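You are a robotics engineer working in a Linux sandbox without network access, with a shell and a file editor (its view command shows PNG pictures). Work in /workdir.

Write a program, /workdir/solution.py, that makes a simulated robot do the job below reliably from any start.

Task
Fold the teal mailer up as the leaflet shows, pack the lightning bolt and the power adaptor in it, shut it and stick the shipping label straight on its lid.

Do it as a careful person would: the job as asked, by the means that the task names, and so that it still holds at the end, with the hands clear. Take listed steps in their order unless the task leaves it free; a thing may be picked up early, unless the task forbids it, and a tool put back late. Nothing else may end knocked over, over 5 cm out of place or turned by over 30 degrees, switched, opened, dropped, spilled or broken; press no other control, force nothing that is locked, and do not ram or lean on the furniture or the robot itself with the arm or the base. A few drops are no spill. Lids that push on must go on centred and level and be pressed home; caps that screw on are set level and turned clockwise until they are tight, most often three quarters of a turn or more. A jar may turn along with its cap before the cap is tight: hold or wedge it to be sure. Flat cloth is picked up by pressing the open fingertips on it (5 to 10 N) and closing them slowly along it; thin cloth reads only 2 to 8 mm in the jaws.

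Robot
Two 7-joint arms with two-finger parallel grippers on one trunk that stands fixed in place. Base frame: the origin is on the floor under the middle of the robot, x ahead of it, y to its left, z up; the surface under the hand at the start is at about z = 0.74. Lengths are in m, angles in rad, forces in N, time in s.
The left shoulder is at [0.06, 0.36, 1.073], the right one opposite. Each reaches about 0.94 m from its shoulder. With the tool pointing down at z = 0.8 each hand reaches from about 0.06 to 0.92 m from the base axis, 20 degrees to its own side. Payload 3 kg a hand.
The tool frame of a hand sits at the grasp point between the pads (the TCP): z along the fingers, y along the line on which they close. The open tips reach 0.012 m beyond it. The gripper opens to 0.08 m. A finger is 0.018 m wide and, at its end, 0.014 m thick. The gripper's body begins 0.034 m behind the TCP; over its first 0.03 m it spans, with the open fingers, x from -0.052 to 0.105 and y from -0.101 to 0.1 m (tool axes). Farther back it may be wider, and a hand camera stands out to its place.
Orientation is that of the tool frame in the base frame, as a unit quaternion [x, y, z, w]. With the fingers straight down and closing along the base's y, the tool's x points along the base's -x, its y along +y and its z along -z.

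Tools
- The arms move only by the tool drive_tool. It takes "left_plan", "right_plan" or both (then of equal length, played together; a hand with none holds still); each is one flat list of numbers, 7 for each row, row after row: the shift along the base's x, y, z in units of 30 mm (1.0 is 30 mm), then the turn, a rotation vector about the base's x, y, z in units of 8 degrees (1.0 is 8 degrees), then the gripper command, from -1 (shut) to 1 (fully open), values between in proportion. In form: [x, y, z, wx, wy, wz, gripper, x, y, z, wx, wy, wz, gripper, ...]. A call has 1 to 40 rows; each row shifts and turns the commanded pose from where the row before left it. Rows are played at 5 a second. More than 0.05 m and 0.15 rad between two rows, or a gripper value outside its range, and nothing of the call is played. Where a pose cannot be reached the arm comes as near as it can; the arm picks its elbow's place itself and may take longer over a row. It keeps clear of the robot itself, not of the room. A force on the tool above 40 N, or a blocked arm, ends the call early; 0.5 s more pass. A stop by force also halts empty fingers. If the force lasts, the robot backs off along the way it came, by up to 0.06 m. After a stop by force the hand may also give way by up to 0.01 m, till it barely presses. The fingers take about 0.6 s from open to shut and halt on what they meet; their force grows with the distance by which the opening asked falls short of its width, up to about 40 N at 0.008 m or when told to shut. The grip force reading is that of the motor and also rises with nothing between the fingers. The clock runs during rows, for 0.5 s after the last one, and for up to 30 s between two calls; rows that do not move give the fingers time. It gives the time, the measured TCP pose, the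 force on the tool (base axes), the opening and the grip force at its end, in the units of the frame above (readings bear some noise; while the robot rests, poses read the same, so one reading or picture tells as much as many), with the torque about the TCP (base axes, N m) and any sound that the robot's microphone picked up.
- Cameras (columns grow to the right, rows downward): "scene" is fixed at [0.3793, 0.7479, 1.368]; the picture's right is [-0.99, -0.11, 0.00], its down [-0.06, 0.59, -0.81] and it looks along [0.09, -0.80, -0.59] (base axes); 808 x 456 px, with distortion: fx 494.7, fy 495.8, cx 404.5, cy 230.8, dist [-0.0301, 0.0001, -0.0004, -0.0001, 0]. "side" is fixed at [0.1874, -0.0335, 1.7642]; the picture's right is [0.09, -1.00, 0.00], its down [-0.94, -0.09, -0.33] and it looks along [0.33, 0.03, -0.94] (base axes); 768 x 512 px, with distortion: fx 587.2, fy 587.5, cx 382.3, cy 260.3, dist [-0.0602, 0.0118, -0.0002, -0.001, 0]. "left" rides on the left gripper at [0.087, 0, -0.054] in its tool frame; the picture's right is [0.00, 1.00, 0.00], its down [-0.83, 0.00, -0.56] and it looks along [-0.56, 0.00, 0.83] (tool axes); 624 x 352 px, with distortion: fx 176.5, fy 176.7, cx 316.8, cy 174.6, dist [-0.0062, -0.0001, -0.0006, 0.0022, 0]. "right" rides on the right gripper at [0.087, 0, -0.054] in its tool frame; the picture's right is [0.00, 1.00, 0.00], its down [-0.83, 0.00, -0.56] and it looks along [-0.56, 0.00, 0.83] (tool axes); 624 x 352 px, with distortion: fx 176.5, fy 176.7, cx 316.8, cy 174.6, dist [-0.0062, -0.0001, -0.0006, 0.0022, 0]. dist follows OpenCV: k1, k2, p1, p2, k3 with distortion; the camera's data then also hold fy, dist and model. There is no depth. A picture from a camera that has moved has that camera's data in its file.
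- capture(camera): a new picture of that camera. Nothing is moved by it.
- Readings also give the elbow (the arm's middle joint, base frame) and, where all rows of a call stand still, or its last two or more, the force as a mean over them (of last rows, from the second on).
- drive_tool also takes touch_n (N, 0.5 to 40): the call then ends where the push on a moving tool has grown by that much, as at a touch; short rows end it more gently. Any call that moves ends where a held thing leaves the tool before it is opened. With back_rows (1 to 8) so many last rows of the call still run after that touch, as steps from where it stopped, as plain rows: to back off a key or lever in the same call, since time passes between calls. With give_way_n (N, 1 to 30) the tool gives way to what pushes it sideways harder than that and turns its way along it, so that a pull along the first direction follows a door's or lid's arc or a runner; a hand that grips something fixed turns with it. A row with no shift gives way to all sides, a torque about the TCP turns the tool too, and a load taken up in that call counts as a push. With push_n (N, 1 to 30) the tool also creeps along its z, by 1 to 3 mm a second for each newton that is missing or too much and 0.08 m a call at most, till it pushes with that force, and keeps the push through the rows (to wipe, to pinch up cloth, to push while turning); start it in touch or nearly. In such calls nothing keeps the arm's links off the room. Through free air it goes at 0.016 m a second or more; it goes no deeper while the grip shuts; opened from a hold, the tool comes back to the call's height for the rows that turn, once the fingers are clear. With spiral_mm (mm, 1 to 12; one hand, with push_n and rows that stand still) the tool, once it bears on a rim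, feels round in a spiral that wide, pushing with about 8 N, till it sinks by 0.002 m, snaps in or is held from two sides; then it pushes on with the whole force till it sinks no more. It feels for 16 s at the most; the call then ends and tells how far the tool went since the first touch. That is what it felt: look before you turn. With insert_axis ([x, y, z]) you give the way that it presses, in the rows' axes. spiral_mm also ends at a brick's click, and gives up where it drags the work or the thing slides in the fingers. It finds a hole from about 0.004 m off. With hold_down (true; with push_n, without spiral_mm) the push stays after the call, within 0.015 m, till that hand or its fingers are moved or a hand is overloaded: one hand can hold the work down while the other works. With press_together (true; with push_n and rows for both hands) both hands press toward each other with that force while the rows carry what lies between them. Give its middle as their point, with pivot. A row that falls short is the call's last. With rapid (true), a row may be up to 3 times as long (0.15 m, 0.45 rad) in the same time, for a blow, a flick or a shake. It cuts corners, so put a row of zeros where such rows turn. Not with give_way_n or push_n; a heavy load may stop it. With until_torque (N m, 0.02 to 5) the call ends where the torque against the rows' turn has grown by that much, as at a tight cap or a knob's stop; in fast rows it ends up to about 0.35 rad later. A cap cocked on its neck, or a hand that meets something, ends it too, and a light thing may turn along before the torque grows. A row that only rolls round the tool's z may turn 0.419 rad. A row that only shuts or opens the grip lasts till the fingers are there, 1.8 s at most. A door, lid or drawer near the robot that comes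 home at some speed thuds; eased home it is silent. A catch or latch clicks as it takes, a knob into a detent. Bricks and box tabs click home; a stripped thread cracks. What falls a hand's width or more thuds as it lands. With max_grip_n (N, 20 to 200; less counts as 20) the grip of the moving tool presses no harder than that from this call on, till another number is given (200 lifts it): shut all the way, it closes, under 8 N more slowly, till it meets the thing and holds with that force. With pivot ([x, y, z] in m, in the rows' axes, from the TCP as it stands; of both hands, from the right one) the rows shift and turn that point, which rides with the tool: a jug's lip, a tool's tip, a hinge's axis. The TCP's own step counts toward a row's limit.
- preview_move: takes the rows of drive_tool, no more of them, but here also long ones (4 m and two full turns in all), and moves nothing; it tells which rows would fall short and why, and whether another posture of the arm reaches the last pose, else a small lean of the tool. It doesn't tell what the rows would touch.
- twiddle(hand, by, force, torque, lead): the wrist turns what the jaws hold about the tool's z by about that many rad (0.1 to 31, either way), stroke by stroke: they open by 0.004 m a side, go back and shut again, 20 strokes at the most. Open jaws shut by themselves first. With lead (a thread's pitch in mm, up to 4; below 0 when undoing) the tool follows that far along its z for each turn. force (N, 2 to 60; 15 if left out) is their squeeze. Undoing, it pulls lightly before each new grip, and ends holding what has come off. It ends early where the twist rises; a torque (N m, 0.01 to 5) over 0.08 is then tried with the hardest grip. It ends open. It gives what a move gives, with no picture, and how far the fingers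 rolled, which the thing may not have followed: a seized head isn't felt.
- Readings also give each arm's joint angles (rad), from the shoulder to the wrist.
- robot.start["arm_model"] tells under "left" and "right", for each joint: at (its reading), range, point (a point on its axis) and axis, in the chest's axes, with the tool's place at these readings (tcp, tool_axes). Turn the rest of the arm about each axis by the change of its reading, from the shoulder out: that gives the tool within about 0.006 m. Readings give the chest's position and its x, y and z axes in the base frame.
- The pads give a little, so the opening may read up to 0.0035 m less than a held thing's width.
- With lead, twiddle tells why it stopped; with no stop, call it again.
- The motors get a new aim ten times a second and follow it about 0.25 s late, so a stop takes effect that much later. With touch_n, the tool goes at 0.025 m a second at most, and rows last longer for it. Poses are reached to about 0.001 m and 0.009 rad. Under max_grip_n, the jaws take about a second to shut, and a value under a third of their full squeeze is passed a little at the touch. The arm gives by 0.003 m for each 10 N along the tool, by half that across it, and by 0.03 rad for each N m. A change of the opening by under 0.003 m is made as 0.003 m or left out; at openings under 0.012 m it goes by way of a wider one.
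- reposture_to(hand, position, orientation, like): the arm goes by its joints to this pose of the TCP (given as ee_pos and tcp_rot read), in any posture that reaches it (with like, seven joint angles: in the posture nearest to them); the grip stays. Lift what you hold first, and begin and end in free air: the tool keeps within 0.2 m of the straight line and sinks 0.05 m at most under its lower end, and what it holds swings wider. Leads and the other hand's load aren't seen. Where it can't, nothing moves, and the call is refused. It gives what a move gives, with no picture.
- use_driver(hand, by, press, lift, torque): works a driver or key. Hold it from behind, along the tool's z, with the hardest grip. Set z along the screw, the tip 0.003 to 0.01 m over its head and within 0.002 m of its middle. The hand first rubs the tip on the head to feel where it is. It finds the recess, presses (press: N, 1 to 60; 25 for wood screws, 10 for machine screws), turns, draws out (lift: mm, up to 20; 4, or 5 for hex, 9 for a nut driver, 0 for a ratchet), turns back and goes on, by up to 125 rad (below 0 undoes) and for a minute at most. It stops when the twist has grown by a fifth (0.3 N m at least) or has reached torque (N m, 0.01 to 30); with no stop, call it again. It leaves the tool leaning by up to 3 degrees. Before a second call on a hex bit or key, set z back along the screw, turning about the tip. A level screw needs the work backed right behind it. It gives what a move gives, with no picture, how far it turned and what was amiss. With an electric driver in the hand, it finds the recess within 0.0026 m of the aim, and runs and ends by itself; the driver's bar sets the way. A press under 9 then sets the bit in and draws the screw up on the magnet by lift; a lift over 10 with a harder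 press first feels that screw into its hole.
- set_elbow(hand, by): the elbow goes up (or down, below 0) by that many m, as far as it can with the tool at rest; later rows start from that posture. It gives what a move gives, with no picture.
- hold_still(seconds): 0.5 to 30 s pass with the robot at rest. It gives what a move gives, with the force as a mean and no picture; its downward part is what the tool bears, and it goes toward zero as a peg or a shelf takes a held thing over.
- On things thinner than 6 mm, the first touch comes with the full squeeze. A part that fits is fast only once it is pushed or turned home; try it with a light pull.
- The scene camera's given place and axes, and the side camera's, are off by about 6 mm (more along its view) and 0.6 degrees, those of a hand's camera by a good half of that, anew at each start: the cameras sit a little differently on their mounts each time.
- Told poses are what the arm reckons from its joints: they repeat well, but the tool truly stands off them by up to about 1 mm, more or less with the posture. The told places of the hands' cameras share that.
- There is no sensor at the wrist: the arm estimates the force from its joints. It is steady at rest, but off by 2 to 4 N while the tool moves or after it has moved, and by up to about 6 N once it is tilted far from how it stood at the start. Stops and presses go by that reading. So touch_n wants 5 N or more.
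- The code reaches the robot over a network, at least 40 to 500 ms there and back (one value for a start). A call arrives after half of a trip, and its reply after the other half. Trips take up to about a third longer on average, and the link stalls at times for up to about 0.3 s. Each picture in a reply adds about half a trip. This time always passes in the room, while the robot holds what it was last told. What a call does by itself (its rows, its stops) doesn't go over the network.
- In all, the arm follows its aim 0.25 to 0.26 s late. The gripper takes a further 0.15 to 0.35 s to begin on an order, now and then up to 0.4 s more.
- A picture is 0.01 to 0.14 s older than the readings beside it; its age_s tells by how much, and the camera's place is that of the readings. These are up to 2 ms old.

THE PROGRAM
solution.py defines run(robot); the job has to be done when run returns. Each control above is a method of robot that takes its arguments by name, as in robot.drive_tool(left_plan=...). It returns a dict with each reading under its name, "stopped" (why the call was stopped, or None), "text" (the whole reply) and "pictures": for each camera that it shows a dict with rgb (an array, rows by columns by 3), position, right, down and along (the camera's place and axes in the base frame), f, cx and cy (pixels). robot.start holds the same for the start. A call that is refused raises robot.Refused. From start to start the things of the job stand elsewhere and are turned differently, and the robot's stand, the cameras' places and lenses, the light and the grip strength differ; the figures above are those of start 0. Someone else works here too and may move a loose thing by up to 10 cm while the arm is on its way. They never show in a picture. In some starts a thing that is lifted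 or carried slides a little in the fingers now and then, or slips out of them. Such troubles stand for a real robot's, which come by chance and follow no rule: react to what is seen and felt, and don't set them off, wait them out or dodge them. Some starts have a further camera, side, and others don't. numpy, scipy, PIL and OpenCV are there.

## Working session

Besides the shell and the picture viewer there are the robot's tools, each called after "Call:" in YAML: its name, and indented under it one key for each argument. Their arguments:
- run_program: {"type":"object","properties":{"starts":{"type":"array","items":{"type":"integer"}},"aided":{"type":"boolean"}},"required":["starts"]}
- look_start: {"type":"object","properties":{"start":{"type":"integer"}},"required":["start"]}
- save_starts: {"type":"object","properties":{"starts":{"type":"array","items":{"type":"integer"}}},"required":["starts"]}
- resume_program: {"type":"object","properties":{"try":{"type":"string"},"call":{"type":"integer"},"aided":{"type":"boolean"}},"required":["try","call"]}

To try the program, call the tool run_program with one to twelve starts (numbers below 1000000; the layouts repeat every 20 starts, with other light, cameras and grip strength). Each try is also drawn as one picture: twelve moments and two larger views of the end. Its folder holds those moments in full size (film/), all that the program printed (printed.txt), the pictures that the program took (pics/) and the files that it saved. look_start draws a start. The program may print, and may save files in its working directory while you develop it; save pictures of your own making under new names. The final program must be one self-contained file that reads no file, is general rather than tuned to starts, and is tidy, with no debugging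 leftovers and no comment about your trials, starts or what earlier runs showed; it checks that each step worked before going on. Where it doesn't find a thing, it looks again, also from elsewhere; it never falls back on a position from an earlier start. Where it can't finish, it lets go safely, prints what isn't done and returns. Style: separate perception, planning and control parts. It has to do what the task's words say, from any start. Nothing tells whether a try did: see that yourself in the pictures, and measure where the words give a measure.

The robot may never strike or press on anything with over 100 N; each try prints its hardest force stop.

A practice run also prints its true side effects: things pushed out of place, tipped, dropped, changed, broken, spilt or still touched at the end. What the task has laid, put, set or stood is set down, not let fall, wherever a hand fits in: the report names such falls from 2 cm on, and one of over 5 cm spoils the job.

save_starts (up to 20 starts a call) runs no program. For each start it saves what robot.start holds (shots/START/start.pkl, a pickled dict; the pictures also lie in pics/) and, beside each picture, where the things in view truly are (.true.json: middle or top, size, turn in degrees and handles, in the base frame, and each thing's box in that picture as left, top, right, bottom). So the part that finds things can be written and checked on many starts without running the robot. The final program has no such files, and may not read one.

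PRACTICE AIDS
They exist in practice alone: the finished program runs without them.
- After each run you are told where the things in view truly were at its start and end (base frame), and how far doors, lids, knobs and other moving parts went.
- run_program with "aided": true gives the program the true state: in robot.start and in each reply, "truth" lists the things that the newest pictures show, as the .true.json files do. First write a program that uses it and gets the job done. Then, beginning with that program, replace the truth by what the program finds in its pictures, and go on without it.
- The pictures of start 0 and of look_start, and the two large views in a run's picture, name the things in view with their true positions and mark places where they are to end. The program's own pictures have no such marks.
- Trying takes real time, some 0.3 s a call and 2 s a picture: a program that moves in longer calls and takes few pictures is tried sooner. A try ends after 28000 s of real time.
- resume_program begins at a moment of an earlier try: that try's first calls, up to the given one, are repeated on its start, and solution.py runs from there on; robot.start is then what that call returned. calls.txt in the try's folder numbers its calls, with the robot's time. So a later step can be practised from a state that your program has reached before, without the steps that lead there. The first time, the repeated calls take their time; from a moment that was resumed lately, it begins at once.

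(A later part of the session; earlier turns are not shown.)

```bash
cd /workdir; cat src/plan.py
```

```text
# ======================================================================================
# Planning: the poses of each step, in the frame of the thing that is worked on.
# A frame's side names the hand on its +x side.
# ======================================================================================

CARRY = 260.0     # how high the sheet's floor hangs while its back crease is begun
SLOPE = -16.0     # how that floor slopes
HANGING = 34.0    # the front crease's angle under the sheet's weight
HELD = 85.0       # the front wall's angle in the hand that holds the box by it
STANDING = 89.0   # the back wall's angle once the sides hold it
NAIL = np.array([-HALF_FINGER, 0, TIP])   # the edge of the shut fingertips, away from the camera

Item = namedtuple("Item", "name size heading width grip_z spot turn")
BOLT = Item("lightning bolt", (120.0, 50.0), -153.0, 38.0, 6.0, (-20.0, 2.0), 45.0)
ADAPTOR = Item("power adaptor", (66.0, 38.0), 180.0, 38.0, 10.0, (40.0, -5.0), 90.0)
ITEMS = (BOLT, ADAPTOR)
LABEL = "shipping label"

# Rectangles (x0, x1, y0, y1): where the hands come too low for the goods, too low for the feeder, and the feeder itself.
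LOW_ZONES = [(-305, 305, -125, 125)]
TALL_ZONES = [(-400, 400, -40, 20), (-330, 330, -125, 120), (-275, 275, -200, 220), (-60, 60, 0, 310)]
FEEDER = [(-60, 60, -20.5, 97.5), (-30, 30, -45, 0)]


def watch(side, over):
    """High up beside a point on the table, with the camera looking down and across."""
    frame = Place((*over[:2], TABLE), -90, side)
    return frame.pose((185, 0, 330), 0, (22, 0), 0, tip=(0, 0, 0))


def lookout(side):
    """Over the table's near edge, with the camera looking down and ahead."""
    return Pose(np.array([390.0, -side * 230.0, TABLE + 350]), attitude(180), 0.0)


def aside(side):
    return Pose(np.array([380.0, -side * 480.0, TABLE + 340]), attitude(-side * 90), 0.0)


# ---- room to work

def grid(place, rectangles, pitch=15.0):
    """Points that cover rectangles of a frame."""
    points = [(x, y, 0) for x0, x1, y0, y1 in rectangles
              for x in np.linspace(x0, x1, 2 + int((x1 - x0) / pitch)) for y in np.linspace(y0, y1, 2 + int((y1 - y0) / pitch))]
    return place.point(points)


def footprint(item, place):
    return grid(place, [(-item.size[0] / 2, item.size[0] / 2, -item.size[1] / 2, item.size[1] / 2)])


def gap(points, place, rectangles):
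    """The least distance from points to the rectangles of a frame."""
    x, y = place.local(points)[:, :2].T
    return min(np.hypot(x - np.clip(x, x0, x1), y - np.clip(y, y0, y1)).min() for x0, x1, y0, y1 in rectangles)


def in_the_way(item, place, site):
    return gap(footprint(item, place), site, LOW_ZONES) < 8


def choose_site(edge, places):
    """Where to work on the mailer: square to the robot, on the table, clear of the feeder and if possible of the goods."""
    feeder = grid(places[LABEL], FEEDER)
    best = None
    for x in np.arange(max(400, edge + 75), max(400, edge + 75, min(480, edge + 210)) + 1, 10):
        for y in range(-80, 300, 10):
            site = Place((x, y, TABLE), -90)
            cost = abs(y) + abs(x - 450) + 100 * sum(in_the_way(item, places[item.name], site) for item in ITEMS)
            cost += 100 * max(0, 12 - gap(feeder, site, TALL_ZONES))
            if best is None or cost < best[0]:
                best = cost, site
    return best[1]


def waiting_places(item, site):
    """Places for an item out of the site's way, the handiest first."""
    places = [Place((x, y, TABLE), yaw) for x in range(300, 780, 20) for y in range(100, 560, 20) for yaw in (0, -45, -90, 45)]
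    places = [place for place in places if gap(footprint(item, place), site, LOW_ZONES) > 25]
    return sorted(places, key=lambda place: np.linalg.norm(place.origin - site.point((-300, 170, 0))))


# ---- the front and back walls

def sheet_hold(frame, z, pull=0.0):
    """One open finger on the sheet's floor."""
    lean = toward(100, 24)
    return frame.pose((0, 24 - pull, z), 100, lean, 40, corner(100, lean, -UP))


def edge_push(frame, y, z):
    """The shut fingertips against the front wall's free edge."""
    return frame.pose((28, y, z), -90, tip=NAIL)


def behind_front(frame, edge, angle):
    """The shut fingertips behind the front wall, whose free edge lay at y = `edge` and which now stands at `angle`.

    At low angles they rise faster than that edge does, or it would jam against them."""
    back = np.interp(angle, (50, 100), (0, 15))
    below = np.interp(angle, (20, 55, 90), (16, 7, 10))
    slope = max(angle, 90 - back)
    y = edge + WALL * (1 - cos(angle)) + below * cos(slope) - MID * sin(angle)
    return frame.pose((28, y, MID + WALL * sin(angle) - below * sin(slope)), -90, (0, -back), tip=NAIL)


def wall_pinch(frame, grasp, angle, width, radius=48.0):
    """The jaws astride the front wall, which stands at `angle`. A grasp is a place along the wall and a heading."""
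    point = (grasp[0], -HALF_DEPTH - radius * cos(angle), MID + radius * sin(angle))
    return frame.pose(point, grasp[1], (0, angle - 90), width, tip=(0, 0, 0))


def carry_path(start, grasp, angle, end):
    """Lifts the sheet by its front wall and swings it round to hang in the frame `end`."""
    first, last = wall_pinch(start, grasp, angle, 0), wall_pinch(end, grasp, HANGING, 0)
    turn = wrap(end.yaw - start.yaw)
    path = [first, shifted(first, 60 * UP)]
    for t in np.linspace(0, 1, 2 + int(abs(turn) / 10)):
        frame = Place(start.origin, start.yaw + turn * t, start.side)
        rot = wall_pinch(frame, grasp, angle + (HANGING - SLOPE - angle) * t, 0).rot
        path.append(Pose(np.array([*(first.pos + (last.pos - first.pos) * t)[:2], TABLE + 340 - 20 * t]), rot, 0.0))
    return path + [last]


def wing_pinch(frame, angle, width, out=0.0):
    """The jaws on a lid wing from the side, with the back crease at `angle`."""
    point = on_panel({"back": angle}, "lid", 116 + out, 193)
    return frame.pose(point, 270 + angle, (90, 0), width, tip=(0, 0, 0))


def flap_hold(frame, z):
    """Both open fingers on a side flap."""
    return frame.pose((203, 0, z), 0, width=80)


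def rear(frame, x, y, z, lean):
    return frame.pose((x, y, z), 90, (0, lean))


def wall_push(frame, way, angle, radius=48.0):
    """The shut fingertips on the outside of the back (way 1) or front (way -1) wall, which stands at `angle`."""
    lean = np.interp(angle, (90, 130), (30, 15)) if way > 0 else 0.0
    off = MID + HALF_FINGER * abs(sin(angle + lean))
    y = HALF_DEPTH + radius * cos(angle) + off * sin(angle)
    return frame.pose((30, way * y, MID + radius * sin(angle) - off * cos(angle)), way * 90, (0, way * lean))


# ---- the ears and the side walls

def wall_hold(frame, width, roll=0.0, edge=141.0):
    """The jaws astride the front wall near its -x end, with the box tipped by `roll` about the line x = -edge."""
    edge = np.array([-edge, 0, 0])
    point = np.array([-64, -HALF_DEPTH - 52 * cos(HELD), MID + 52 * sin(HELD)])
    tipped = spin([0, -roll, 0])
    rot = tipped @ spin([90 - HELD, 0, 0]) @ attitude(180, (-26, 0))
    return frame.pose(edge + tipped @ (point - edge), *heading_and_lean(rot), width, tip=(0, 0, 0))


def ear_push(frame, way, angle, heading, lean, wall, reach=40.0, z=38.0):
    """One open finger on the outside of the back (way 1) or front (way -1) ear, which stands at `angle`."""
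    outward = np.array([sin(angle), way * cos(angle), 0])
    along = np.array([cos(angle), -way * sin(angle), 0])
    hinge = np.array([EAR_X, way * (HALF_DEPTH + z * cos(wall)), z])
    facing = np.clip(-4 * outward @ attitude(heading, lean), -1, 1)
    tip = np.array([facing[0] * HALF_FINGER, way * (80 + FINGER) / 2 + facing[1] * FINGER / 2, TIP])
    return frame.pose(hinge + reach * along + MID * outward, heading, lean, 80, tip)


def back_ear_push(frame, angle, fixed):
    """The hand rolls and leans to get past the lid's wing. The ear pulls its wall in and then out, unless that is `fixed`."""
    keys = np.array([(0, -18, 37, -14, 84, 43), (15, -25, 36, -20, 90, 43), (30, -55, 26, -28, 93, 43),
                     (50, -75, 20, -30, 94, 43), (70, -90, 12, -29, 92, 43), (90, -100, 8, -26, 84, 42),
                     (115, -102, 2, -19, 74, 33), (150, -102, 0, -10, 64, 35)])
    heading, lean_x, lean_y, wall, reach = (np.interp(angle, keys[:, 0], column) for column in keys.T[1:])
    if not fixed:
        return ear_push(frame, 1, angle, heading, (lean_x, lean_y), wall, reach, z=36.0)
    lean_y = min(lean_y, -25) if angle > 50 else lean_y
    return ear_push(frame, 1, angle, heading, (lean_x, lean_y), 88, min(reach, 40), np.interp(angle, (50, 90), (36, 41)))


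def back_ear_pinch(frame, wall, width, lift=0.0):
    point = on_panel({"back": wall, "right back ear": 90}, "right back ear", EAR_X + 40, HALF_DEPTH + 44)
    return frame.pose(point + lift * UP, -90, (0, 70 - wall), width, tip=(0, 0, 0))


def ramp(frame, x, z, heading, lean):
    """The shut fingers as a ramp under the side flap."""
    return frame.pose((x, -8, z), heading, (lean, 0), 0, corner(heading, (lean, 0), (-1, 0, 0)))


def astride(frame, x, z, lean, width):
    """The jaws astride the side wall, placed by the end of the outer finger's pad."""
    return frame.pose((x, np.interp(lean, (8, 26), (4, -8)), z), -90, (lean, 0), width, (0, -width / 2, TIP))


# ---- the goods

def item_grasp(item, place, z, width):
    return place.pose((0, 0, z), item.heading, toward(item.heading, 6), width)


def handy(item, place):
    """An item looks the same turned half round; this is the way that suits the left wrist."""
    return place if abs(wrap(place.yaw + item.heading - 130)) <= 90 else Place(place.origin, place.yaw + 180)


# ---- the lid

def lid_angles(lid, **more):
    """The crease angles of a box whose lid stands at `lid` to the floor."""
    return {"back": STANDING, "lid": lid - STANDING, **{name.replace("_", " "): angle for name, angle in more.items()}}


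def rim_press(frame, above, out=0.0):
    """One open finger on the front wall's top edge, toward its -x end."""
    return frame.pose((-50 - out, -HALF_DEPTH - 1, TOP_Z + above), 180, width=80, tip=(0, (80 + FINGER) / 2, TIP))


def tuck_pinch(frame, tuck, width, out=0.0, lid=92.0):
    """The jaws on the tuck flap from the side."""
    point = on_panel(lid_angles(lid, tuck=tuck), "tuck", 66 + out, LID_END + 45)
    rot = spin([lid - 90 + tuck, 0, 0]) @ attitude(180, (np.interp(tuck, (70, 110), (80, 87)), 0))
    return frame.pose(point, *heading_and_lean(rot), width, tip=(0, 0, 0))


def wing_grasp(frame, wing, heading, width, back_off=0.0, lid=90.0):
    """The tip of the outer finger's pad on the outside of a lid wing."""
    point = on_panel(lid_angles(lid, right_wing=wing), "right wing", WING_X + 33, 187, -MID - back_off)
    return frame.pose(point, heading, toward(heading, 45), width, (-HALF_FINGER, -max(width, CARD) / 2, TIP))


def wing_cage(frame, x, front, gap=0.0):
    """From the side: one finger `gap` behind the lid, the other with its tip at `x`, and `front` before the lid."""
    width = front + MID + gap
    return frame.pose(on_panel(lid_angles(93), "lid", x, 194, front), 180, (80, 0), width, (0, -width / 2, TIP))


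def corner_grasp(frame, stage, off=0.0):
    """From above, the jaws across the crease between lid and tuck flap. The stages fold both until the flap is in."""
    keys = np.array([(92, 67, 12, 45), (105, 69, 24, 44), (118, 72, 42, 42), (128, 80, 56, 40), (132, 90, 63, 40),
                     (135, 100, 68, 40), (140, 113, 72, 40), (148, 114, 72, 39), (157, 114, 72, 37)])
    lid, tuck, on_lid, on_tuck = (np.interp(stage, range(len(keys)), column) for column in keys.T)
    angles = lid_angles(lid, tuck=tuck)
    back = on_panel(angles, "lid", 0, LID_END - on_lid, -MID - off)
    front = on_panel(angles, "tuck", 0, LID_END + on_tuck, -MID - off)
    chord = front - back
    return frame.pose((back + front) / 2, 0, (0, np.degrees(np.arctan2(chord[2], -chord[1]))), np.linalg.norm(chord))


def lid_push(frame, lid, lean, width):
    """The hind finger on the lid, with the other one ahead of it in the air."""
    point = on_panel(lid_angles(lid), "lid", 0, LID_END - 72, -MID)
    return frame.pose(point, 0, (0, lean), width, (0, -width / 2, TIP))


# ---- the label

def label_pinch(frame, y, z, width):
    """From the label's -y end, sloping down, with the fingertips at y and z."""
    return frame.pose((0, y, z), 0, (0, -50), width)


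def label_dab(frame, x, y, z):
    """The shut fingertips on the label, with the wrist leaning out of the other hand's way."""
    return frame.pose((x, y, z), 90, (0, 15), 0, NAIL * (-1, 1, 1))


# ---- the arms' postures

class Reach:
    """One arm's kinematics, to choose a posture from which it can follow a path."""

    def __init__(self, start, hand):
        model = start["arm_model"][hand]
        chest = np.array(start["chest position"]) * 1000
        self.at = np.array(model["at"])
        self.low, self.high = np.array(model["range"]).T
        self.points = np.array(model["point"]) * 1000 + chest
        self.axes = np.array(model["axis"]) / np.linalg.norm(model["axis"], axis=1, keepdims=True)
        self.tcp = np.array(model["tcp"]) * 1000 + chest
        self.tool = np.array(model["tool_axes"]).T

    def forward(self, joints):
        """The tool's place and axes, and each joint's place and axis."""
        rot, shift, points, axes = np.eye(3), np.zeros(3), [], []
        turns = Rotation.from_rotvec(self.axes * (joints - self.at)[:, None]).as_matrix()
        for point, axis, turn in zip(self.points, self.axes, turns):
            points.append(rot @ point + shift)
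            axes.append(rot @ axis)
            rot, shift = rot @ turn, rot @ (point - turn @ point) + shift
        return rot @ self.tcp + shift, rot @ self.tool, np.array(points), np.array(axes)

    def solve(self, pose, joints):
        """The joints nearest to the given ones that reach a pose, and by how much they still miss it."""
        joints = np.array(joints, float)
        for _ in range(40):
            pos, rot, points, axes = self.forward(joints)
            error = np.r_[(pose.pos - pos) / 300, Rotation.from_matrix(pose.rot @ rot.T).as_rotvec()]
            if np.abs(error).max() < 1e-3:
                break
            jacobian = np.vstack([np.cross(axes, (pos - points) / 300).T, axes.T])
            change = jacobian.T @ np.linalg.solve(jacobian @ jacobian.T + 1e-3 * np.eye(6), error)
            joints = np.clip(joints + change / max(1, np.abs(change).max() / 0.3), self.low, self.high)
        return joints, np.abs(error).max()

    def follow(self, poses, joints):
        """The joints at the last pose, and the least room (rad) left to a joint's end or a stretched elbow."""
        room = np.inf
        for pose in poses:
            joints, miss = self.solve(pose, joints)
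            room = min(room, (joints - self.low).min(), (self.high - joints).min(), joints[3] - 1.0) - 10 * miss * (miss > 2e-3)
        return joints, room
```

```bash
cd /workdir; cat src/ctl.py
```

```text
# ======================================================================================
# Control: the arms
# ======================================================================================

class Trouble(Exception):
    """A step did not go as planned."""


class Arms:
    """Plays lists of poses, and keeps the pose that each hand was last told."""

    HEADING_MIDDLE = {"left": 125.0, "right": -125.0}   # the middle of each wrist's roll
    ELBOW_UP = [0.5, 0.2, 0.2, 2.3, 0.0, 0.8, -0.8]
    ELBOW_OUT = [0.0, 0.7, 0.9, 2.6, -1.6, 0.9, 0.3]     # lets the tool lean toward the robot
    ELBOW_WIDE = [-0.9, 1.0, 2.0, 2.8, -1.7, 1.5, 0.5]   # the same, close to the trunk

    def __init__(self, robot):
        self.robot = robot
        self.reply = robot.start
        self.clicks = 0
        self.told = {hand: self.measured(hand) for hand in SIDE}
        for hand in SIDE:
            if self.told[hand].width < 6:
                self.told[hand] = opened(self.told[hand], 0.0)

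    def measured(self, hand):
        return Pose(np.array(self.reply[hand + "_ee_pos"]) * 1000,
                    Rotation.from_quat(self.reply[hand + "_tcp_rot"]).as_matrix(),
                    min(self.reply[hand + "_grip_width"] * 1000, 80.0))

    def force(self, hand):
        return np.array(self.reply[hand + "_contact_force"])

    def joints(self, hand):
        return np.array(self.reply[hand + "_joint angles"])

    def settle(self, hand):
        """Takes the measured pose for the told one, after a call that chose its own way."""
        self.told[hand] = opened(self.measured(hand), self.told[hand].width)

    def between(self, hand, start, end, step, turn):
        """Poses from start to end, rolling the wrist the way that its range allows."""
        (h0, lean0), (h1, lean1) = heading_and_lean(start.rot), heading_and_lean(end.rot)
        h0, h1 = wrap(h0, self.HEADING_MIDDLE[hand]), wrap(h1, self.HEADING_MIDDLE[hand])
        if abs(wrap(h1 - h0)) < 20:
            h1 = h0 + wrap(h1 - h0)
        angle = np.hypot(h1 - h0, np.linalg.norm(lean1 - lean0))
        count = max(1, int(np.ceil(max(np.linalg.norm(end.pos - start.pos) / step, angle / turn) - 1e-6)))
        return [Pose(start.pos + (end.pos - start.pos) * t,
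                     attitude(h0 + (h1 - h0) * t, lean0 + (lean1 - lean0) * t),
                     start.width + (end.width - start.width) * t)
                for t in np.arange(1, count + 1) / count]

    def track(self, hand, path, step, turn):
        """One pose a row. A number in the path sets the step length from there on."""
        poses = [self.told[hand]]
        for item in path:
            if isinstance(item, Pose):
                poses += self.between(hand, poses[-1], item, step, turn)
            else:
                step = item
        return poses

    @staticmethod
    def rows(poses):
        rows = []
        for a, b in zip(poses, poses[1:]):
            turn = np.degrees(Rotation.from_matrix(b.rot @ a.rot.T).as_rotvec())
            rows += [*(b.pos - a.pos) / 30, *turn / 8, np.clip(b.width / 40 - 1, -1, 1)]
        return [float(value) for value in rows]

    def move(self, paths, step=45.0, turn=7.5, loose=False, **options):
        """Plays a path for one hand or for both, and returns why it stopped early, or None.

        With `loose`, the jaws only guide the work, so the path goes on when they lose touch with it."""
        tracks = {hand: self.track(hand, path, step, turn) for hand, path in paths.items()}
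        count = max(len(track) for track in tracks.values())
        for track in tracks.values():
            track += [track[-1]] * (count - len(track))
        done = 0
        while done < count - 1:
            parts = {hand: [self.told[hand]] + track[done + 1:done + 41] for hand, track in tracks.items()}
            self.reply = self.robot.drive_tool(**{hand + "_plan": self.rows(part) for hand, part in parts.items()},
                                               **options)
            self.clicks += sum(line.count("click") for line in self.reply["text"].splitlines() if "heard" in line)
            stopped = self.reply["stopped"]
            for hand, part in parts.items():
                self.told[hand] = part[-1]
                if stopped or "push_n" in options:
                    self.settle(hand)
            row = re.search(r"row (\d+).*left the tool", stopped or "")
            if stopped and not (loose and row):
                return stopped
            done += max(1, int(row.group(1)) - 1) if stopped else 40
        return None

    def go(self, hand, *path, **options):
        return self.go_both({hand: path}, **options)

    def go_both(self, paths, slack=14.0, **options):
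        """Plays paths that have to run through, and checks that the hands arrived."""
        stopped = self.move(paths, **options)
        if stopped:
            raise Trouble("a move was stopped: " + str(stopped)[:120])
        for hand in paths:
            there, told = self.measured(hand), self.told[hand]
            askew = np.degrees(Rotation.from_matrix(there.rot @ told.rot.T).magnitude())
            if np.linalg.norm(there.pos - told.pos) > slack or askew > 6:
                self.told[hand] = opened(there, told.width)
                raise Trouble(f"the {hand} hand fell short of its pose")

    def wait(self, seconds):
        self.reply = self.robot.hold_still(seconds=seconds)

    def fly(self, hand, pose, like):
        """Goes to a pose in free air by the joints, into the posture nearest to `like`."""
        self.reply = self.robot.reposture_to(hand=hand, position=list(pose.pos / 1000), like=[float(angle) for angle in like],
                                             orientation=list(Rotation.from_matrix(pose.rot).as_quat()))
        self.settle(hand)

    def grip(self, hand, width, **options):
        """Sets the opening, and returns what it then reads."""
        self.move({hand: [opened(self.told[hand], width)] * 2}, **options)
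        return self.measured(hand).width

    def pinch(self, hand, what):
        if self.grip(hand, 0) < 1.5:
            raise Trouble(what + " is not between the jaws")

    def touch(self, hand, by):
        """Feels along `by`. Returns the pose at which the tool just touches, or None."""
        start = self.told[hand]
        if not self.move({hand: [shifted(start, by)]}, step=1.0, touch_n=5):
            return None
        return self.told[hand]

    def press(self, hand, force, rows=6, width=None, **options):
        """Pushes along the tool with a steady force, while the jaws go to `width`."""
        pose = self.told[hand] if width is None else opened(self.told[hand], width)
        return self.move({hand: [pose] * rows}, push_n=force, loose=True, **options)

    def hold_down(self, hand, force=18.0):
        """From just above the work, presses it onto the table until the hand is moved again."""
        for _ in range(3):
            stopped = self.move({hand: [self.told[hand]] * 8}, push_n=force, hold_down=True, insert_axis=[0, 0, -1])
            if not stopped and self.force(hand)[2] > force / 2:
                return
        raise Trouble(f"the {hand} hand finds nothing to press on")

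    def let_up(self, hand, by=25.0):
        self.move({hand: [shifted(self.told[hand], by * UP)] * 2}, step=6.0, loose=True)
        self.settle(hand)
```

```bash
cd /workdir; cat src/job.py
```

```text
# ======================================================================================
# Control: the job
# ======================================================================================

class Job:
    def __init__(self, robot):
        self.arms = Arms(robot)
        self.eyes = Eyes(self.arms)
        self.reach = {hand: Reach(robot.start, hand) for hand in SIDE}
        self.box = None       # the mailer's frame
        self.angles = {}      # its creases, as last seen
        self.site = None      # where it is to be worked on
        self.places = {}      # the goods and the label

    # ---- looking

    def survey(self):
        self.arms.go_both({HAND[side]: [lookout(side)] for side in HAND})
        self.box, self.places, edge = self.eyes.survey()
        self.look()
        self.site = choose_site(edge, self.places)
        dbg(self, f'site {self.site.origin} edge {edge}')

    def stand_back(self):
        """Takes both hands to where they watch the mailer from, in their usual posture."""
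        arms, paths = self.arms, {}
        for side, hand in HAND.items():
            there = watch(side, self.box.origin)
            here = arms.told[hand]
            if np.abs(arms.joints(hand) - self.reach[hand].solve(here, arms.ELBOW_UP)[0]).max() > 0.8:
                arms.go(hand, shifted(here, max(0, TABLE + 330 - here.pos[2]) * UP))
                arms.fly(hand, there, arms.ELBOW_UP)
            paths[hand] = [shifted(arms.told[hand], max(0, TABLE + 260 - arms.told[hand].pos[2]) * UP), there]
        arms.go_both(paths)

    def look(self, tag=""):
        self.stand_back()
        self.box, self.angles = self.eyes.mailer(self.box, self.angles, tag)

    # ---- folding

    def near_side(self):
        """The side whose hand reaches the middle of the mailer best."""
        return 1 if self.box.origin[1] < 30 else -1

    def front_side(self):
        """The side on which the front wall lies."""
        return 1 if cos(self.box.yaw) > -0.05 else -1

    def raise_front(self):
        """One hand holds the sheet down. The other pushes against its front edge and drags that up."""
        arms, frame = self.arms, self.box.mirrored(self.front_side())
        lifter, holder = HAND[frame.side], HAND[-frame.side]

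        def tip():
            return frame.local(arms.measured(lifter).pos) + attitude(-90) @ NAIL

        def felt(hand):
            return (arms.force(hand) @ frame.axes)[1]

        def bite(edge):
            y, z, pull = edge + 2.5, floor - 0.2, 4.0
            paths = {lifter: [15.0, edge_push(frame, edge - 5, 12), edge_push(frame, edge - 5, 4),
                              1.0, edge_push(frame, edge - 5, z), 0.8, edge_push(frame, y, z)],
                     holder: [3.0, sheet_hold(frame, floor + CARD + 1), 1.0, sheet_hold(frame, floor - 6, pull)]}
            for _ in range(6):
                if arms.move(paths, step=0.8):
                    return False, tip()[1]
                dbg(self, 'in', lifter, holder)
                if -felt(lifter) > 10.5:
                    break
                y += np.clip((12.5 + felt(lifter)) / 2, 0.8, 3.0)
                pull += np.clip((7 - felt(holder)) / 3, 0, 2)
                paths = {lifter: [edge_push(frame, y, z)], holder: [sheet_hold(frame, floor - 6, pull)]}
            edge = tip()[1] + 1.0
            arc = [edge_push(frame, y + WALL * (1 - cos(angle)), z + WALL * sin(angle)) for angle in range(4, 49, 4)]
            return not arms.move({lifter: arc}) and -felt(lifter) > 4.5, edge

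        edge = -HALF_DEPTH - WALL
        arms.go_both({holder: [sheet_hold(frame, 220, -60), sheet_hold(frame, 120, -30)],
                      lifter: [edge_push(frame, -150, 220), edge_push(frame, -95, 120)]})
        self.eyes.mailer(self.box, self.angles, "hover")
        arms.go_both({holder: [sheet_hold(frame, 20, -30)], lifter: [edge_push(frame, -90, 7)]})
        arms.touch(lifter, -9 * UP)
        floor = tip()[2] - CARD
        arms.go(lifter, edge_push(frame, -90, 12), edge_push(frame, edge - 5, 12))
        arms.go(holder, sheet_hold(frame, 8))
        for _ in range(6):
            lifted, edge = bite(edge)
            dbg(self, 'top', lifter, holder)
            arms.go(lifter, edge_push(frame, edge - 5, tip()[2] + 2), step=15)
            if lifted:
                break
        else:
            raise Trouble("the front edge does not come up")
        arms.go(lifter, edge_push(frame, edge - 5, 7), *[behind_front(frame, edge, a) for a in range(20, 111, 5)], step=15)
        arms.wait(3)
        dbg(self, 'over', lifter, holder)
        arms.go(lifter, *[behind_front(frame, edge, angle) for angle in range(100, 54, -10)])
        arms.go_both({lifter: [shifted(arms.told[lifter], frame.axes @ (0, -20, 90)), edge_push(frame, -150, 220)],
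                      holder: [sheet_hold(frame, 10), sheet_hold(frame, 140), sheet_hold(frame, 230, -60)]})

    def plan_carry(self):
        """The hand, grasp and first posture with the most room to carry the sheet to its site."""
        options = []
        for side, hand in HAND.items():
            frame = self.box.mirrored(side)
            hanging = Place((450, 20, TABLE + CARRY), -90, side, SLOPE)
            for cost, grasp in ((0, (60, 0)), (0.05, (60, 180)), (0.1, (-30, 0)), (0.15, (-30, 180))):
                path = carry_path(frame, grasp, self.angles["front"], hanging)
                path.insert(0, shifted(wall_pinch(frame, grasp, self.angles["front"], 40, 130), 130 * UP))
                last = np.array(self.arms.ELBOW_WIDE) - np.radians([0] * 6 + [grasp[1]])
                joints, room = self.reach[hand].follow(path[::-1], last)
                options.append((min(room, 0.15) - cost - 0.04 * (side != self.front_side()), frame, grasp, hanging, joints))
        return max(options, key=lambda option: option[0])[1:]

    def begin_back(self):
        """Carries the sheet to its site, and bends its back crease while it hangs in the air."""
        arms, wall = self.arms, self.angles["front"]
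        frame, grasp, hanging, joints = self.plan_carry()
        carrier, bender = HAND[frame.side], HAND[-frame.side]
        dbg(self, f'carry {carrier} {grasp} {joints}')
        arms.go(bender, aside(-frame.side))
        above = wall_pinch(frame, grasp, wall, 40, 130)
        arms.fly(carrier, shifted(above, 130 * UP), joints)
        arms.go(carrier, above)
        self.eyes.mailer(self.box, self.angles, "hover")
        arms.go(carrier, wall_pinch(frame, grasp, wall, 40))
        arms.pinch(carrier, "the front wall")
        path = carry_path(frame, grasp, wall, hanging)
        arms.go(carrier, 8.0, path[1], 20.0, *path[2:], turn=4)
        self.box = hanging.mirrored(1)
        dbg(self, 'carried', carrier)
        other = hanging.mirrored(-frame.side)
        arms.go(bender, shifted(wing_pinch(other, 0, 80, 130), 100 * UP))
        self.eyes.mailer(self.box, self.angles, "hanging")
        arms.go(bender, shifted(wing_pinch(other, 0, 80, 70), 30 * UP), wing_pinch(other, 0, 80, 45), 15.0, wing_pinch(other, 0, 80))
        arms.pinch(bender, "the lid's wing")
        arms.go(bender, *[wing_pinch(other, angle, 0) for angle in range(5, 126, 5)])
        arms.wait(3)
        dbg(self, '125', carrier, bender)
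        arms.go(bender, *[wing_pinch(other, angle, 0) for angle in range(120, 64, -5)])
        arms.grip(bender, 50)
        arms.go(bender, wing_pinch(other, 65, 50, 60), shifted(wing_pinch(other, 65, 50, 120), 40 * UP))
        site = self.site.mirrored(frame.side)
        arms.go(bender, shifted(aside(-frame.side), (0, max(0, site.origin[1] * frame.side) * frame.side, 0)))
        arms.go(carrier, 20.0, shifted(wall_pinch(site, grasp, 55, 0), 170 * UP), shifted(wall_pinch(site, grasp, 55, 0), 30 * UP), 8.0, shifted(wall_pinch(site, grasp, 68, 0), UP))
        self.box = self.site
        arms.grip(carrier, 30)
        arms.go(carrier, wall_pinch(site, grasp, 68, 30, 130))
        dbg(self, 'laid', carrier, bender)

    def overfold_walls(self):
        """Bends the back and front walls far inward and dwells there, so that they spring back to about upright."""
        arms, frame = self.arms, self.box.mirrored(self.near_side())
        pusher, holder, other = HAND[frame.side], HAND[-frame.side], frame.mirrored(-frame.side)
        clear = HALF_DEPTH + 229 * cos(min(self.angles["back"], 80)) + 65

        def push(way):
            arms.go(pusher, *[wall_push(frame, way, angle) for angle in range(90, 141, 5)],
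                    2.0, wall_push(frame, way, 145), wall_push(frame, way, 148.5), step=12)
            arms.wait(3)
            dbg(self, 'over', 'left', 'right')
            arms.go(pusher, *[wall_push(frame, way, angle) for angle in range(140, 89, -10)])

        arms.go_both({holder: [flap_hold(other, 150)], pusher: [rear(frame, 190, clear, 260, 0)]})
        self.eyes.mailer(self.box, self.angles, "hover")
        arms.go(holder, flap_hold(other, 8), 2.0, flap_hold(other, CARD + 1))
        arms.hold_down(holder)
        arms.go(pusher, rear(frame, 50, clear, 150, 0), rear(frame, 40, clear - 15, 80, 5), rear(frame, 30, 170, 55, 18),
                12.0, rear(frame, 30, 110, 50, 28), rear(frame, 30, 80, 50, 30))
        push(1)
        arms.go(pusher, rear(frame, 30, 115, 55, 25), rear(frame, 30, 165, 110, 0), rear(frame, 60, 160, 270, 0),
                frame.pose((120, 0, 270), 0), frame.pose((60, -110, 270), -90), frame.pose((30, -110, 120), -90),
                frame.pose((30, -110, 46), -90))
        push(-1)
        arms.go(pusher, frame.pose((30, -110, 46), -90), frame.pose((30, -120, 140), -90), frame.pose((150, -80, 260), -45))
        arms.let_up(holder)

    def take_front_wall(self, frame):
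        arms, holder = self.arms, HAND[-frame.side]
        there = wall_hold(frame, 36)
        above = shifted(there, -90 * there.rot[:, 2])
        arms.go(holder, shifted(above, frame.axes @ (-60, 0, 60)), shifted(above, frame.axes @ (0, -10, 0)))
        self.eyes.mailer(self.box, self.angles, "hover")
        arms.go(holder, 20.0, shifted(there, -35 * there.rot[:, 2]), there)
        arms.pinch(holder, "the front wall")
        dbg(self, 'holding', holder)

    def leave_front_wall(self, frame):
        arms, holder = self.arms, HAND[-frame.side]
        arms.grip(holder, 30)
        there = arms.told[holder]
        arms.go(holder, shifted(there, -45 * there.rot[:, 2]), shifted(there, frame.axes @ (-60, -20, 90)),
                shifted(there, frame.axes @ (-150, 10, 170)))

    def fold_ears(self, frame, fixed):
        """Turns one side's ears in. The walls are `fixed` once the other side is rolled."""
        arms, hand = self.arms, HAND[frame.side]
        out = frame.axes @ (1, 0, 0)

        def front(angle):
            return ear_push(frame, -1, angle, 0, (0, 0), 88 if fixed else HELD)

        def back(angle):
            return back_ear_push(frame, angle, fixed)

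        arms.go(hand, shifted(front(-18), 90 * UP + 40 * out), shifted(front(-18), 50 * UP), front(-18),
                15.0, *map(front, range(-10, 147, 12)))
        arms.wait(3)
        dbg(self, 'dwell', hand)
        start = shifted(back(0), frame.axes @ (3, 14, 0))
        arms.go(hand, *map(front, range(130, 69, -20)), frame.pose((175, -60, 110), 0, width=80),
                shifted(start, 50 * out + 50 * UP), shifted(start, 25 * out), start, 15.0, *map(back, range(0, 151, 10)))
        arms.wait(3)
        dbg(self, 'dwell', hand)
        arms.go(hand, *map(back, range(135, 74, -15)), shifted(back(75), 40 * UP + 10 * out))
        if fixed:
            arms.go(hand, frame.pose((220, -20, 130), -90))
            return
        arms.go(hand, back_ear_pinch(frame, 68, 40, 45), back_ear_pinch(frame, 68, 40))
        arms.pinch(hand, "the back ear")
        arms.go(hand, *[back_ear_pinch(frame, wall, 0) for wall in range(72, 97, 3)])
        arms.grip(hand, 30)
        arms.go(hand, back_ear_pinch(frame, 86, 30), back_ear_pinch(frame, 86, 30, 50),
                shifted(back_ear_pinch(frame, 80, 0, 70), 120 * out))

    def roll_side(self, frame, fixed):
        """Tips the box to get under a side flap, rolls that over the ears and presses its tabs home."""
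        arms, worker, holder = self.arms, HAND[frame.side], HAND[-frame.side]
        tipping = [wall_hold(frame, 0, roll, 95 if fixed else 141) for roll in np.linspace(0, 20 if fixed else 17, 7)]
        arms.go(worker, ramp(frame, 270, 140, 0, 35))
        self.eyes.mailer(self.box, self.angles, "ears")
        dbg(self, 'ears', worker)
        arms.go(holder, *tipping)
        arms.go(worker, ramp(frame, 240, 60, 0, 35), ramp(frame, 190, 48, 0, 35), step=20)
        arms.go(holder, *tipping[::-1])
        raising = (175, 70, 0, 33), (160, 91, -30, 30), (139, 103, -70, 25), (119, 106, -90, 25), (97, 99, -90, 30)
        arms.go(worker, *[ramp(frame, *key) for key in raising], step=10)
        dbg(self, 'raised', worker)
        rolling = ((161, 62, 30, 60), (161, 62, 30, 60), (142, 48, 35, 60), (133, 38, 35, 60), (112, 48, 26, 48),
                   (94, 50, 16, 46), (94, 32, 12, 40), (94, 27, 8, 26), (95, 27, 4, 17))
        ready = astride(frame, 97, 24.5, 0, 15)
        arms.go(worker, *[astride(frame, *key) for key in rolling], ready, ready, step=5, loose=True)
        dbg(self, 'rolled', worker)
        arms.clicks = 0
        for width in (8.4, 8.0, 8.8, 7.6, 8.4, 9.2):
            arms.press(worker, 22, 18, width)
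            dbg(self, width, worker)
            arms.press(worker, 22, 8, 15)
            dbg(self, 'open', worker)
            if arms.clicks:
                break
            arms.let_up(worker, 11)
            arms.go(worker, ready, step=2, loose=True)
        arms.press(worker, 27, 8, 22)
        arms.let_up(worker, 20)
        arms.go(worker, astride(frame, 105, 110, 0, 30), astride(frame, 200, 180, 0, 30))
        if not arms.clicks:
            raise Trouble("the side wall's tabs did not click home")

    def make_side(self, side):
        frame, fixed = self.box.mirrored(side), side > 0
        self.take_front_wall(frame)
        self.fold_ears(frame, fixed)
        self.roll_side(frame, fixed)
        self.leave_front_wall(frame)

    # ---- packing

    def pick(self, item):
        arms, hand = self.arms, "left"
        place = handy(item, self.places[item.name])
        arms.go(hand, item_grasp(item, place, 260, 70), item_grasp(item, place, 100, 70))
        self.eyes.mailer(self.box, self.angles, "item " + item.name)
        place = handy(item, self.eyes.places()[item.name])
        arms.go(hand, item_grasp(item, place, 40, 70), 15.0, item_grasp(item, place, item.grip_z, 70))
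        arms.grip(hand, 0)
        dbg(self, 'gripped', hand)
        arms.go(hand, 20.0, item_grasp(item, place, 40, 0), 45.0, item_grasp(item, place, 130, 0))

    def clear_site(self):
        """Moves those of the goods aside that lie where the hands will need room."""
        arms, hand = self.arms, "left"
        for item in ITEMS:
            if not in_the_way(item, self.places[item.name], self.site):
                continue
            goal = next((place for place in waiting_places(item, self.site) if self.eyes.bare(footprint(item, place), item)), None)
            if goal is None:
                raise Trouble(f"no room for the {item.name}")
            goal = handy(item, goal)
            dbg(self, f'{item.name} to {goal.origin} {goal.yaw}')
            self.pick(item)
            arms.go(hand, item_grasp(item, goal, 130, 0), item_grasp(item, goal, 30, 0), 8.0, item_grasp(item, goal, item.grip_z + 0.5, 0))
            arms.grip(hand, item.width + 15)
            arms.go(hand, item_grasp(item, goal, 130, item.width + 15))
            self.places[item.name] = goal
            self.eyes.mailer(self.box, self.angles, "moved " + item.name)

    def pack(self, item):
        arms, box, hand = self.arms, self.box, "left"
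        self.pick(item)
        goal = Place(box.point((*item.spot, 0)), box.yaw + item.turn)
        forward, outside = box.axes @ (0, -25, 0), box.axes @ (-230, -70, 0)
        arms.go(hand, shifted(item_grasp(item, goal, 130, 0), outside), shifted(item_grasp(item, goal, 130, 0), 2 * forward))
        self.eyes.mailer(self.box, self.angles, "held " + item.name)
        arms.go(hand, 20.0, shifted(item_grasp(item, goal, 90, 0), forward), item_grasp(item, goal, 80, 0),
                10.0, item_grasp(item, goal, 24.5, 0))
        dbg(self, 'low', hand)
        arms.grip(hand, item.width + 7)
        arms.go(hand, item_grasp(item, goal, 80, item.width + 7), shifted(item_grasp(item, goal, 130, 70), 2 * forward))
        self.eyes.mailer(self.box, self.angles, "packed " + item.name)
        arms.go(hand, shifted(item_grasp(item, goal, 130, 70), outside))

    # ---- shutting

    def crease_tuck(self, frame):
        arms, hand, holder = self.arms, HAND[frame.side], HAND[-frame.side]
        arms.go(hand, shifted(tuck_pinch(frame, 0, 60, 130), 40 * UP), tuck_pinch(frame, 0, 60, 40), 15.0, tuck_pinch(frame, 0, 60))
        arms.pinch(hand, "the tuck flap")
        arms.hold_down(holder, 22)
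        arms.go(hand, *[tuck_pinch(frame, tuck, 0) for tuck in range(5, 126, 5)])
        arms.wait(3)
        dbg(self, 'tuck', hand, holder)
        arms.go(hand, *[tuck_pinch(frame, tuck, 0) for tuck in range(120, 69, -5)])
        arms.grip(hand, 30)
        arms.go(hand, 10.0, tuck_pinch(frame, 70, 30, 40), 45.0, shifted(tuck_pinch(frame, 20, 30, 150), 40 * UP))
        arms.let_up(holder, 11)

    def crease_wing(self, frame):
        arms, hand, holder = self.arms, HAND[frame.side], HAND[-frame.side]
        around = wing_grasp(frame, 0, 0, 60, back_off=28.5)
        arms.go(hand, shifted(around, frame.axes @ (110, 0, 60)), 20.0, around)
        arms.pinch(hand, "the lid's wing")
        arms.hold_down(holder, 22)
        arms.go(hand, *[wing_grasp(frame, angle, -angle, 0) for angle in range(5, 61, 5)])
        arms.wait(3)
        keys = (60, -58, 10), (64, -52, 20), (70, -44, 32), (78, -36, 42), (86, -28, 46), (98, -20, 46)
        arms.go(hand, *[wing_grasp(frame, *key) for key in keys], turn=4, loose=True)
        arms.wait(3)
        dbg(self, 'wing', hand, holder)
        away = wing_grasp(frame, 45, 0, 70)
        arms.go(hand, 10.0, wing_grasp(frame, 80, -10, 50), away, 45.0, shifted(away, frame.axes @ (130, 0, 60)), loose=True)
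        arms.let_up(holder, 11)

    def crease_flaps(self, side, *creasings):
        """The hand of one side creases flaps of the lid, while the other presses the box onto the table."""
        arms, frame, holder = self.arms, self.box.mirrored(side), HAND[-side]
        arms.go(holder, shifted(rim_press(frame, 100, 170), frame.axes @ (0, -20, 0)), rim_press(frame, 40))
        self.eyes.mailer(self.box, self.angles, "hover")
        for creasing in creasings:
            arms.go(holder, rim_press(frame, 4), step=10)
            creasing(frame)
        arms.go(holder, rim_press(frame, 40), rim_press(frame, 70, 170))

    def overfold_wings(self):
        frames = {hand: self.box.mirrored(side) for side, hand in HAND.items()}

        def both(path, **options):
            self.arms.go_both({hand: path(frame) for hand, frame in frames.items()}, **options)

        both(lambda f: [shifted(wing_cage(f, 200, 28, 10), 40 * UP), wing_cage(f, 130, 28, 10), 6.0, wing_cage(f, 76, 28, 10)])
        both(lambda f: [wing_cage(f, *key) for key in ((64, 26), (58, 16), (57, 11), (57, 11))], step=2, loose=True)
        self.arms.wait(3)
        dbg(self, 'flat', 'left', 'right')
        both(lambda f: [2.0, wing_cage(f, 60, 31), wing_cage(f, 76, 31, 4), 6.0, wing_cage(f, 110, 31, 10),
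                        45.0, shifted(wing_cage(f, 200, 31, 10), 60 * UP)], loose=True)

    def shut_lid(self):
        arms, box = self.arms, self.box.mirrored(self.near_side())
        hand = HAND[box.side]
        arms.go(HAND[-box.side], shifted(watch(-box.side, box.origin), box.axes @ (-120, 0, 0)))
        ready = corner_grasp(box, 0, 10)
        arms.go(hand, shifted(ready, box.axes @ (190, 20, 90)), shifted(ready, box.axes @ (0, 20, 50)), 15.0, ready, corner_grasp(box, 0))
        arms.go(hand, *[corner_grasp(box, stage) for stage in np.arange(0.25, 8.1, 0.25)], loose=True)
        dbg(self, 'tucked', hand)
        keys = (163, -6, 68), (169, -2, 68), (175, 3, 80), (182, 6, 80)
        arms.go(hand, *[lid_push(box, *key) for key in keys], step=2, turn=2, loose=True)
        dbg(self, 'down', hand)
        arms.go(hand, shifted(lid_push(box, *keys[-1]), 12 * UP), box.pose((0, -35, TOP_Z + 14), 0), 3.0, box.pose((0, -35, TOP_Z + 4), 0))
        arms.press(hand, 10, 10)
        dbg(self, 'pressed', hand)
        arms.let_up(hand, 30)

    # ---- labelling

    def stick_label(self):
        arms, hand, helper = self.arms, "right", "left"
        feeder = self.places["shipping label"]
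        arms.fly(hand, label_pinch(feeder, -90, 230, 54), arms.ELBOW_OUT)
        there = label_pinch(feeder, -26, 12, 54)
        arms.go(hand, label_pinch(feeder, -70, 110, 54))
        self.eyes.mailer(self.box, self.angles, "label high")
        feeder = self.eyes.places()[LABEL]
        there = label_pinch(feeder, -26, 12, 54)
        arms.go(hand, shifted(there, -50 * there.rot[:, 2]))
        self.eyes.mailer(self.box, self.angles, "label near")
        arms.go(hand, there, step=12)
        dbg(self, 'at label', hand)
        arms.grip(hand, 0)
        arms.go(hand, *[label_pinch(feeder, y, z, 0) for y, z in ((-20, 28), (-8, 53), (0, 78), (0, 110))], step=5.0, loose=True)
        spot = Place(self.box.point((23, -3, TOP_Z + MID)), self.box.yaw)
        arms.go(hand, label_pinch(spot, -8, 110, 0), loose=True)
        self.eyes.mailer(self.box, self.angles, "label held")
        arms.go(hand, label_pinch(spot, -8, 62, 0), step=10, loose=True)
        arms.go(hand, *[label_pinch(spot, y, z, 0) for y, z in ((-8, 54), (-12, 48), (-19, 36), (-24, 24), (-26, 17))], step=2, loose=True)
        dbg(self, 'laid', hand)
        arms.go(helper, label_dab(spot, -100, 60, 160), label_dab(spot, 0, 45, 60), 10.0, label_dab(spot, 0, 38, 4))
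        arms.hold_down(helper, 10)
        dbg(self, 'pinned', hand, helper)
        arms.go(hand, *[label_pinch(spot, y, z, 10) for y, z in ((-24, 21), (-44, 21), (-64, 25))], step=2, loose=True)
        arms.go(hand, label_pinch(spot, -80, 60, 10), shifted(label_pinch(spot, -80, 160, 10), spot.axes @ (220, 0, 0)))
        arms.let_up(helper, 12)
        dbg(self, 'free', hand, helper)
        for y in (36, 12, -12, -34):
            for x in (-15, 15):
                arms.go(helper, spot.pose((x, y, 8), 90), 3.0, spot.pose((x, y, 1), 90))
                arms.press(helper, 8, 6)
                dbg(self, 'dab', helper)
                arms.let_up(helper, 12)

    def steps(self):
        return [("clear", self.clear_site), ("front", self.raise_front), ("back", self.begin_back), ("walls", self.overfold_walls),
                ("left side", lambda: self.make_side(-1)), ("right side", lambda: self.make_side(1)),
                ("bolt", lambda: self.pack(BOLT)), ("adaptor", lambda: self.pack(ADAPTOR)),
                ("left flaps", lambda: self.crease_flaps(-1, self.crease_tuck, self.crease_wing)),
                ("right flap", lambda: self.crease_flaps(1, self.crease_wing)),
                ("wings", self.overfold_wings), ("shut", self.shut_lid), ("label", self.stick_label)]
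```

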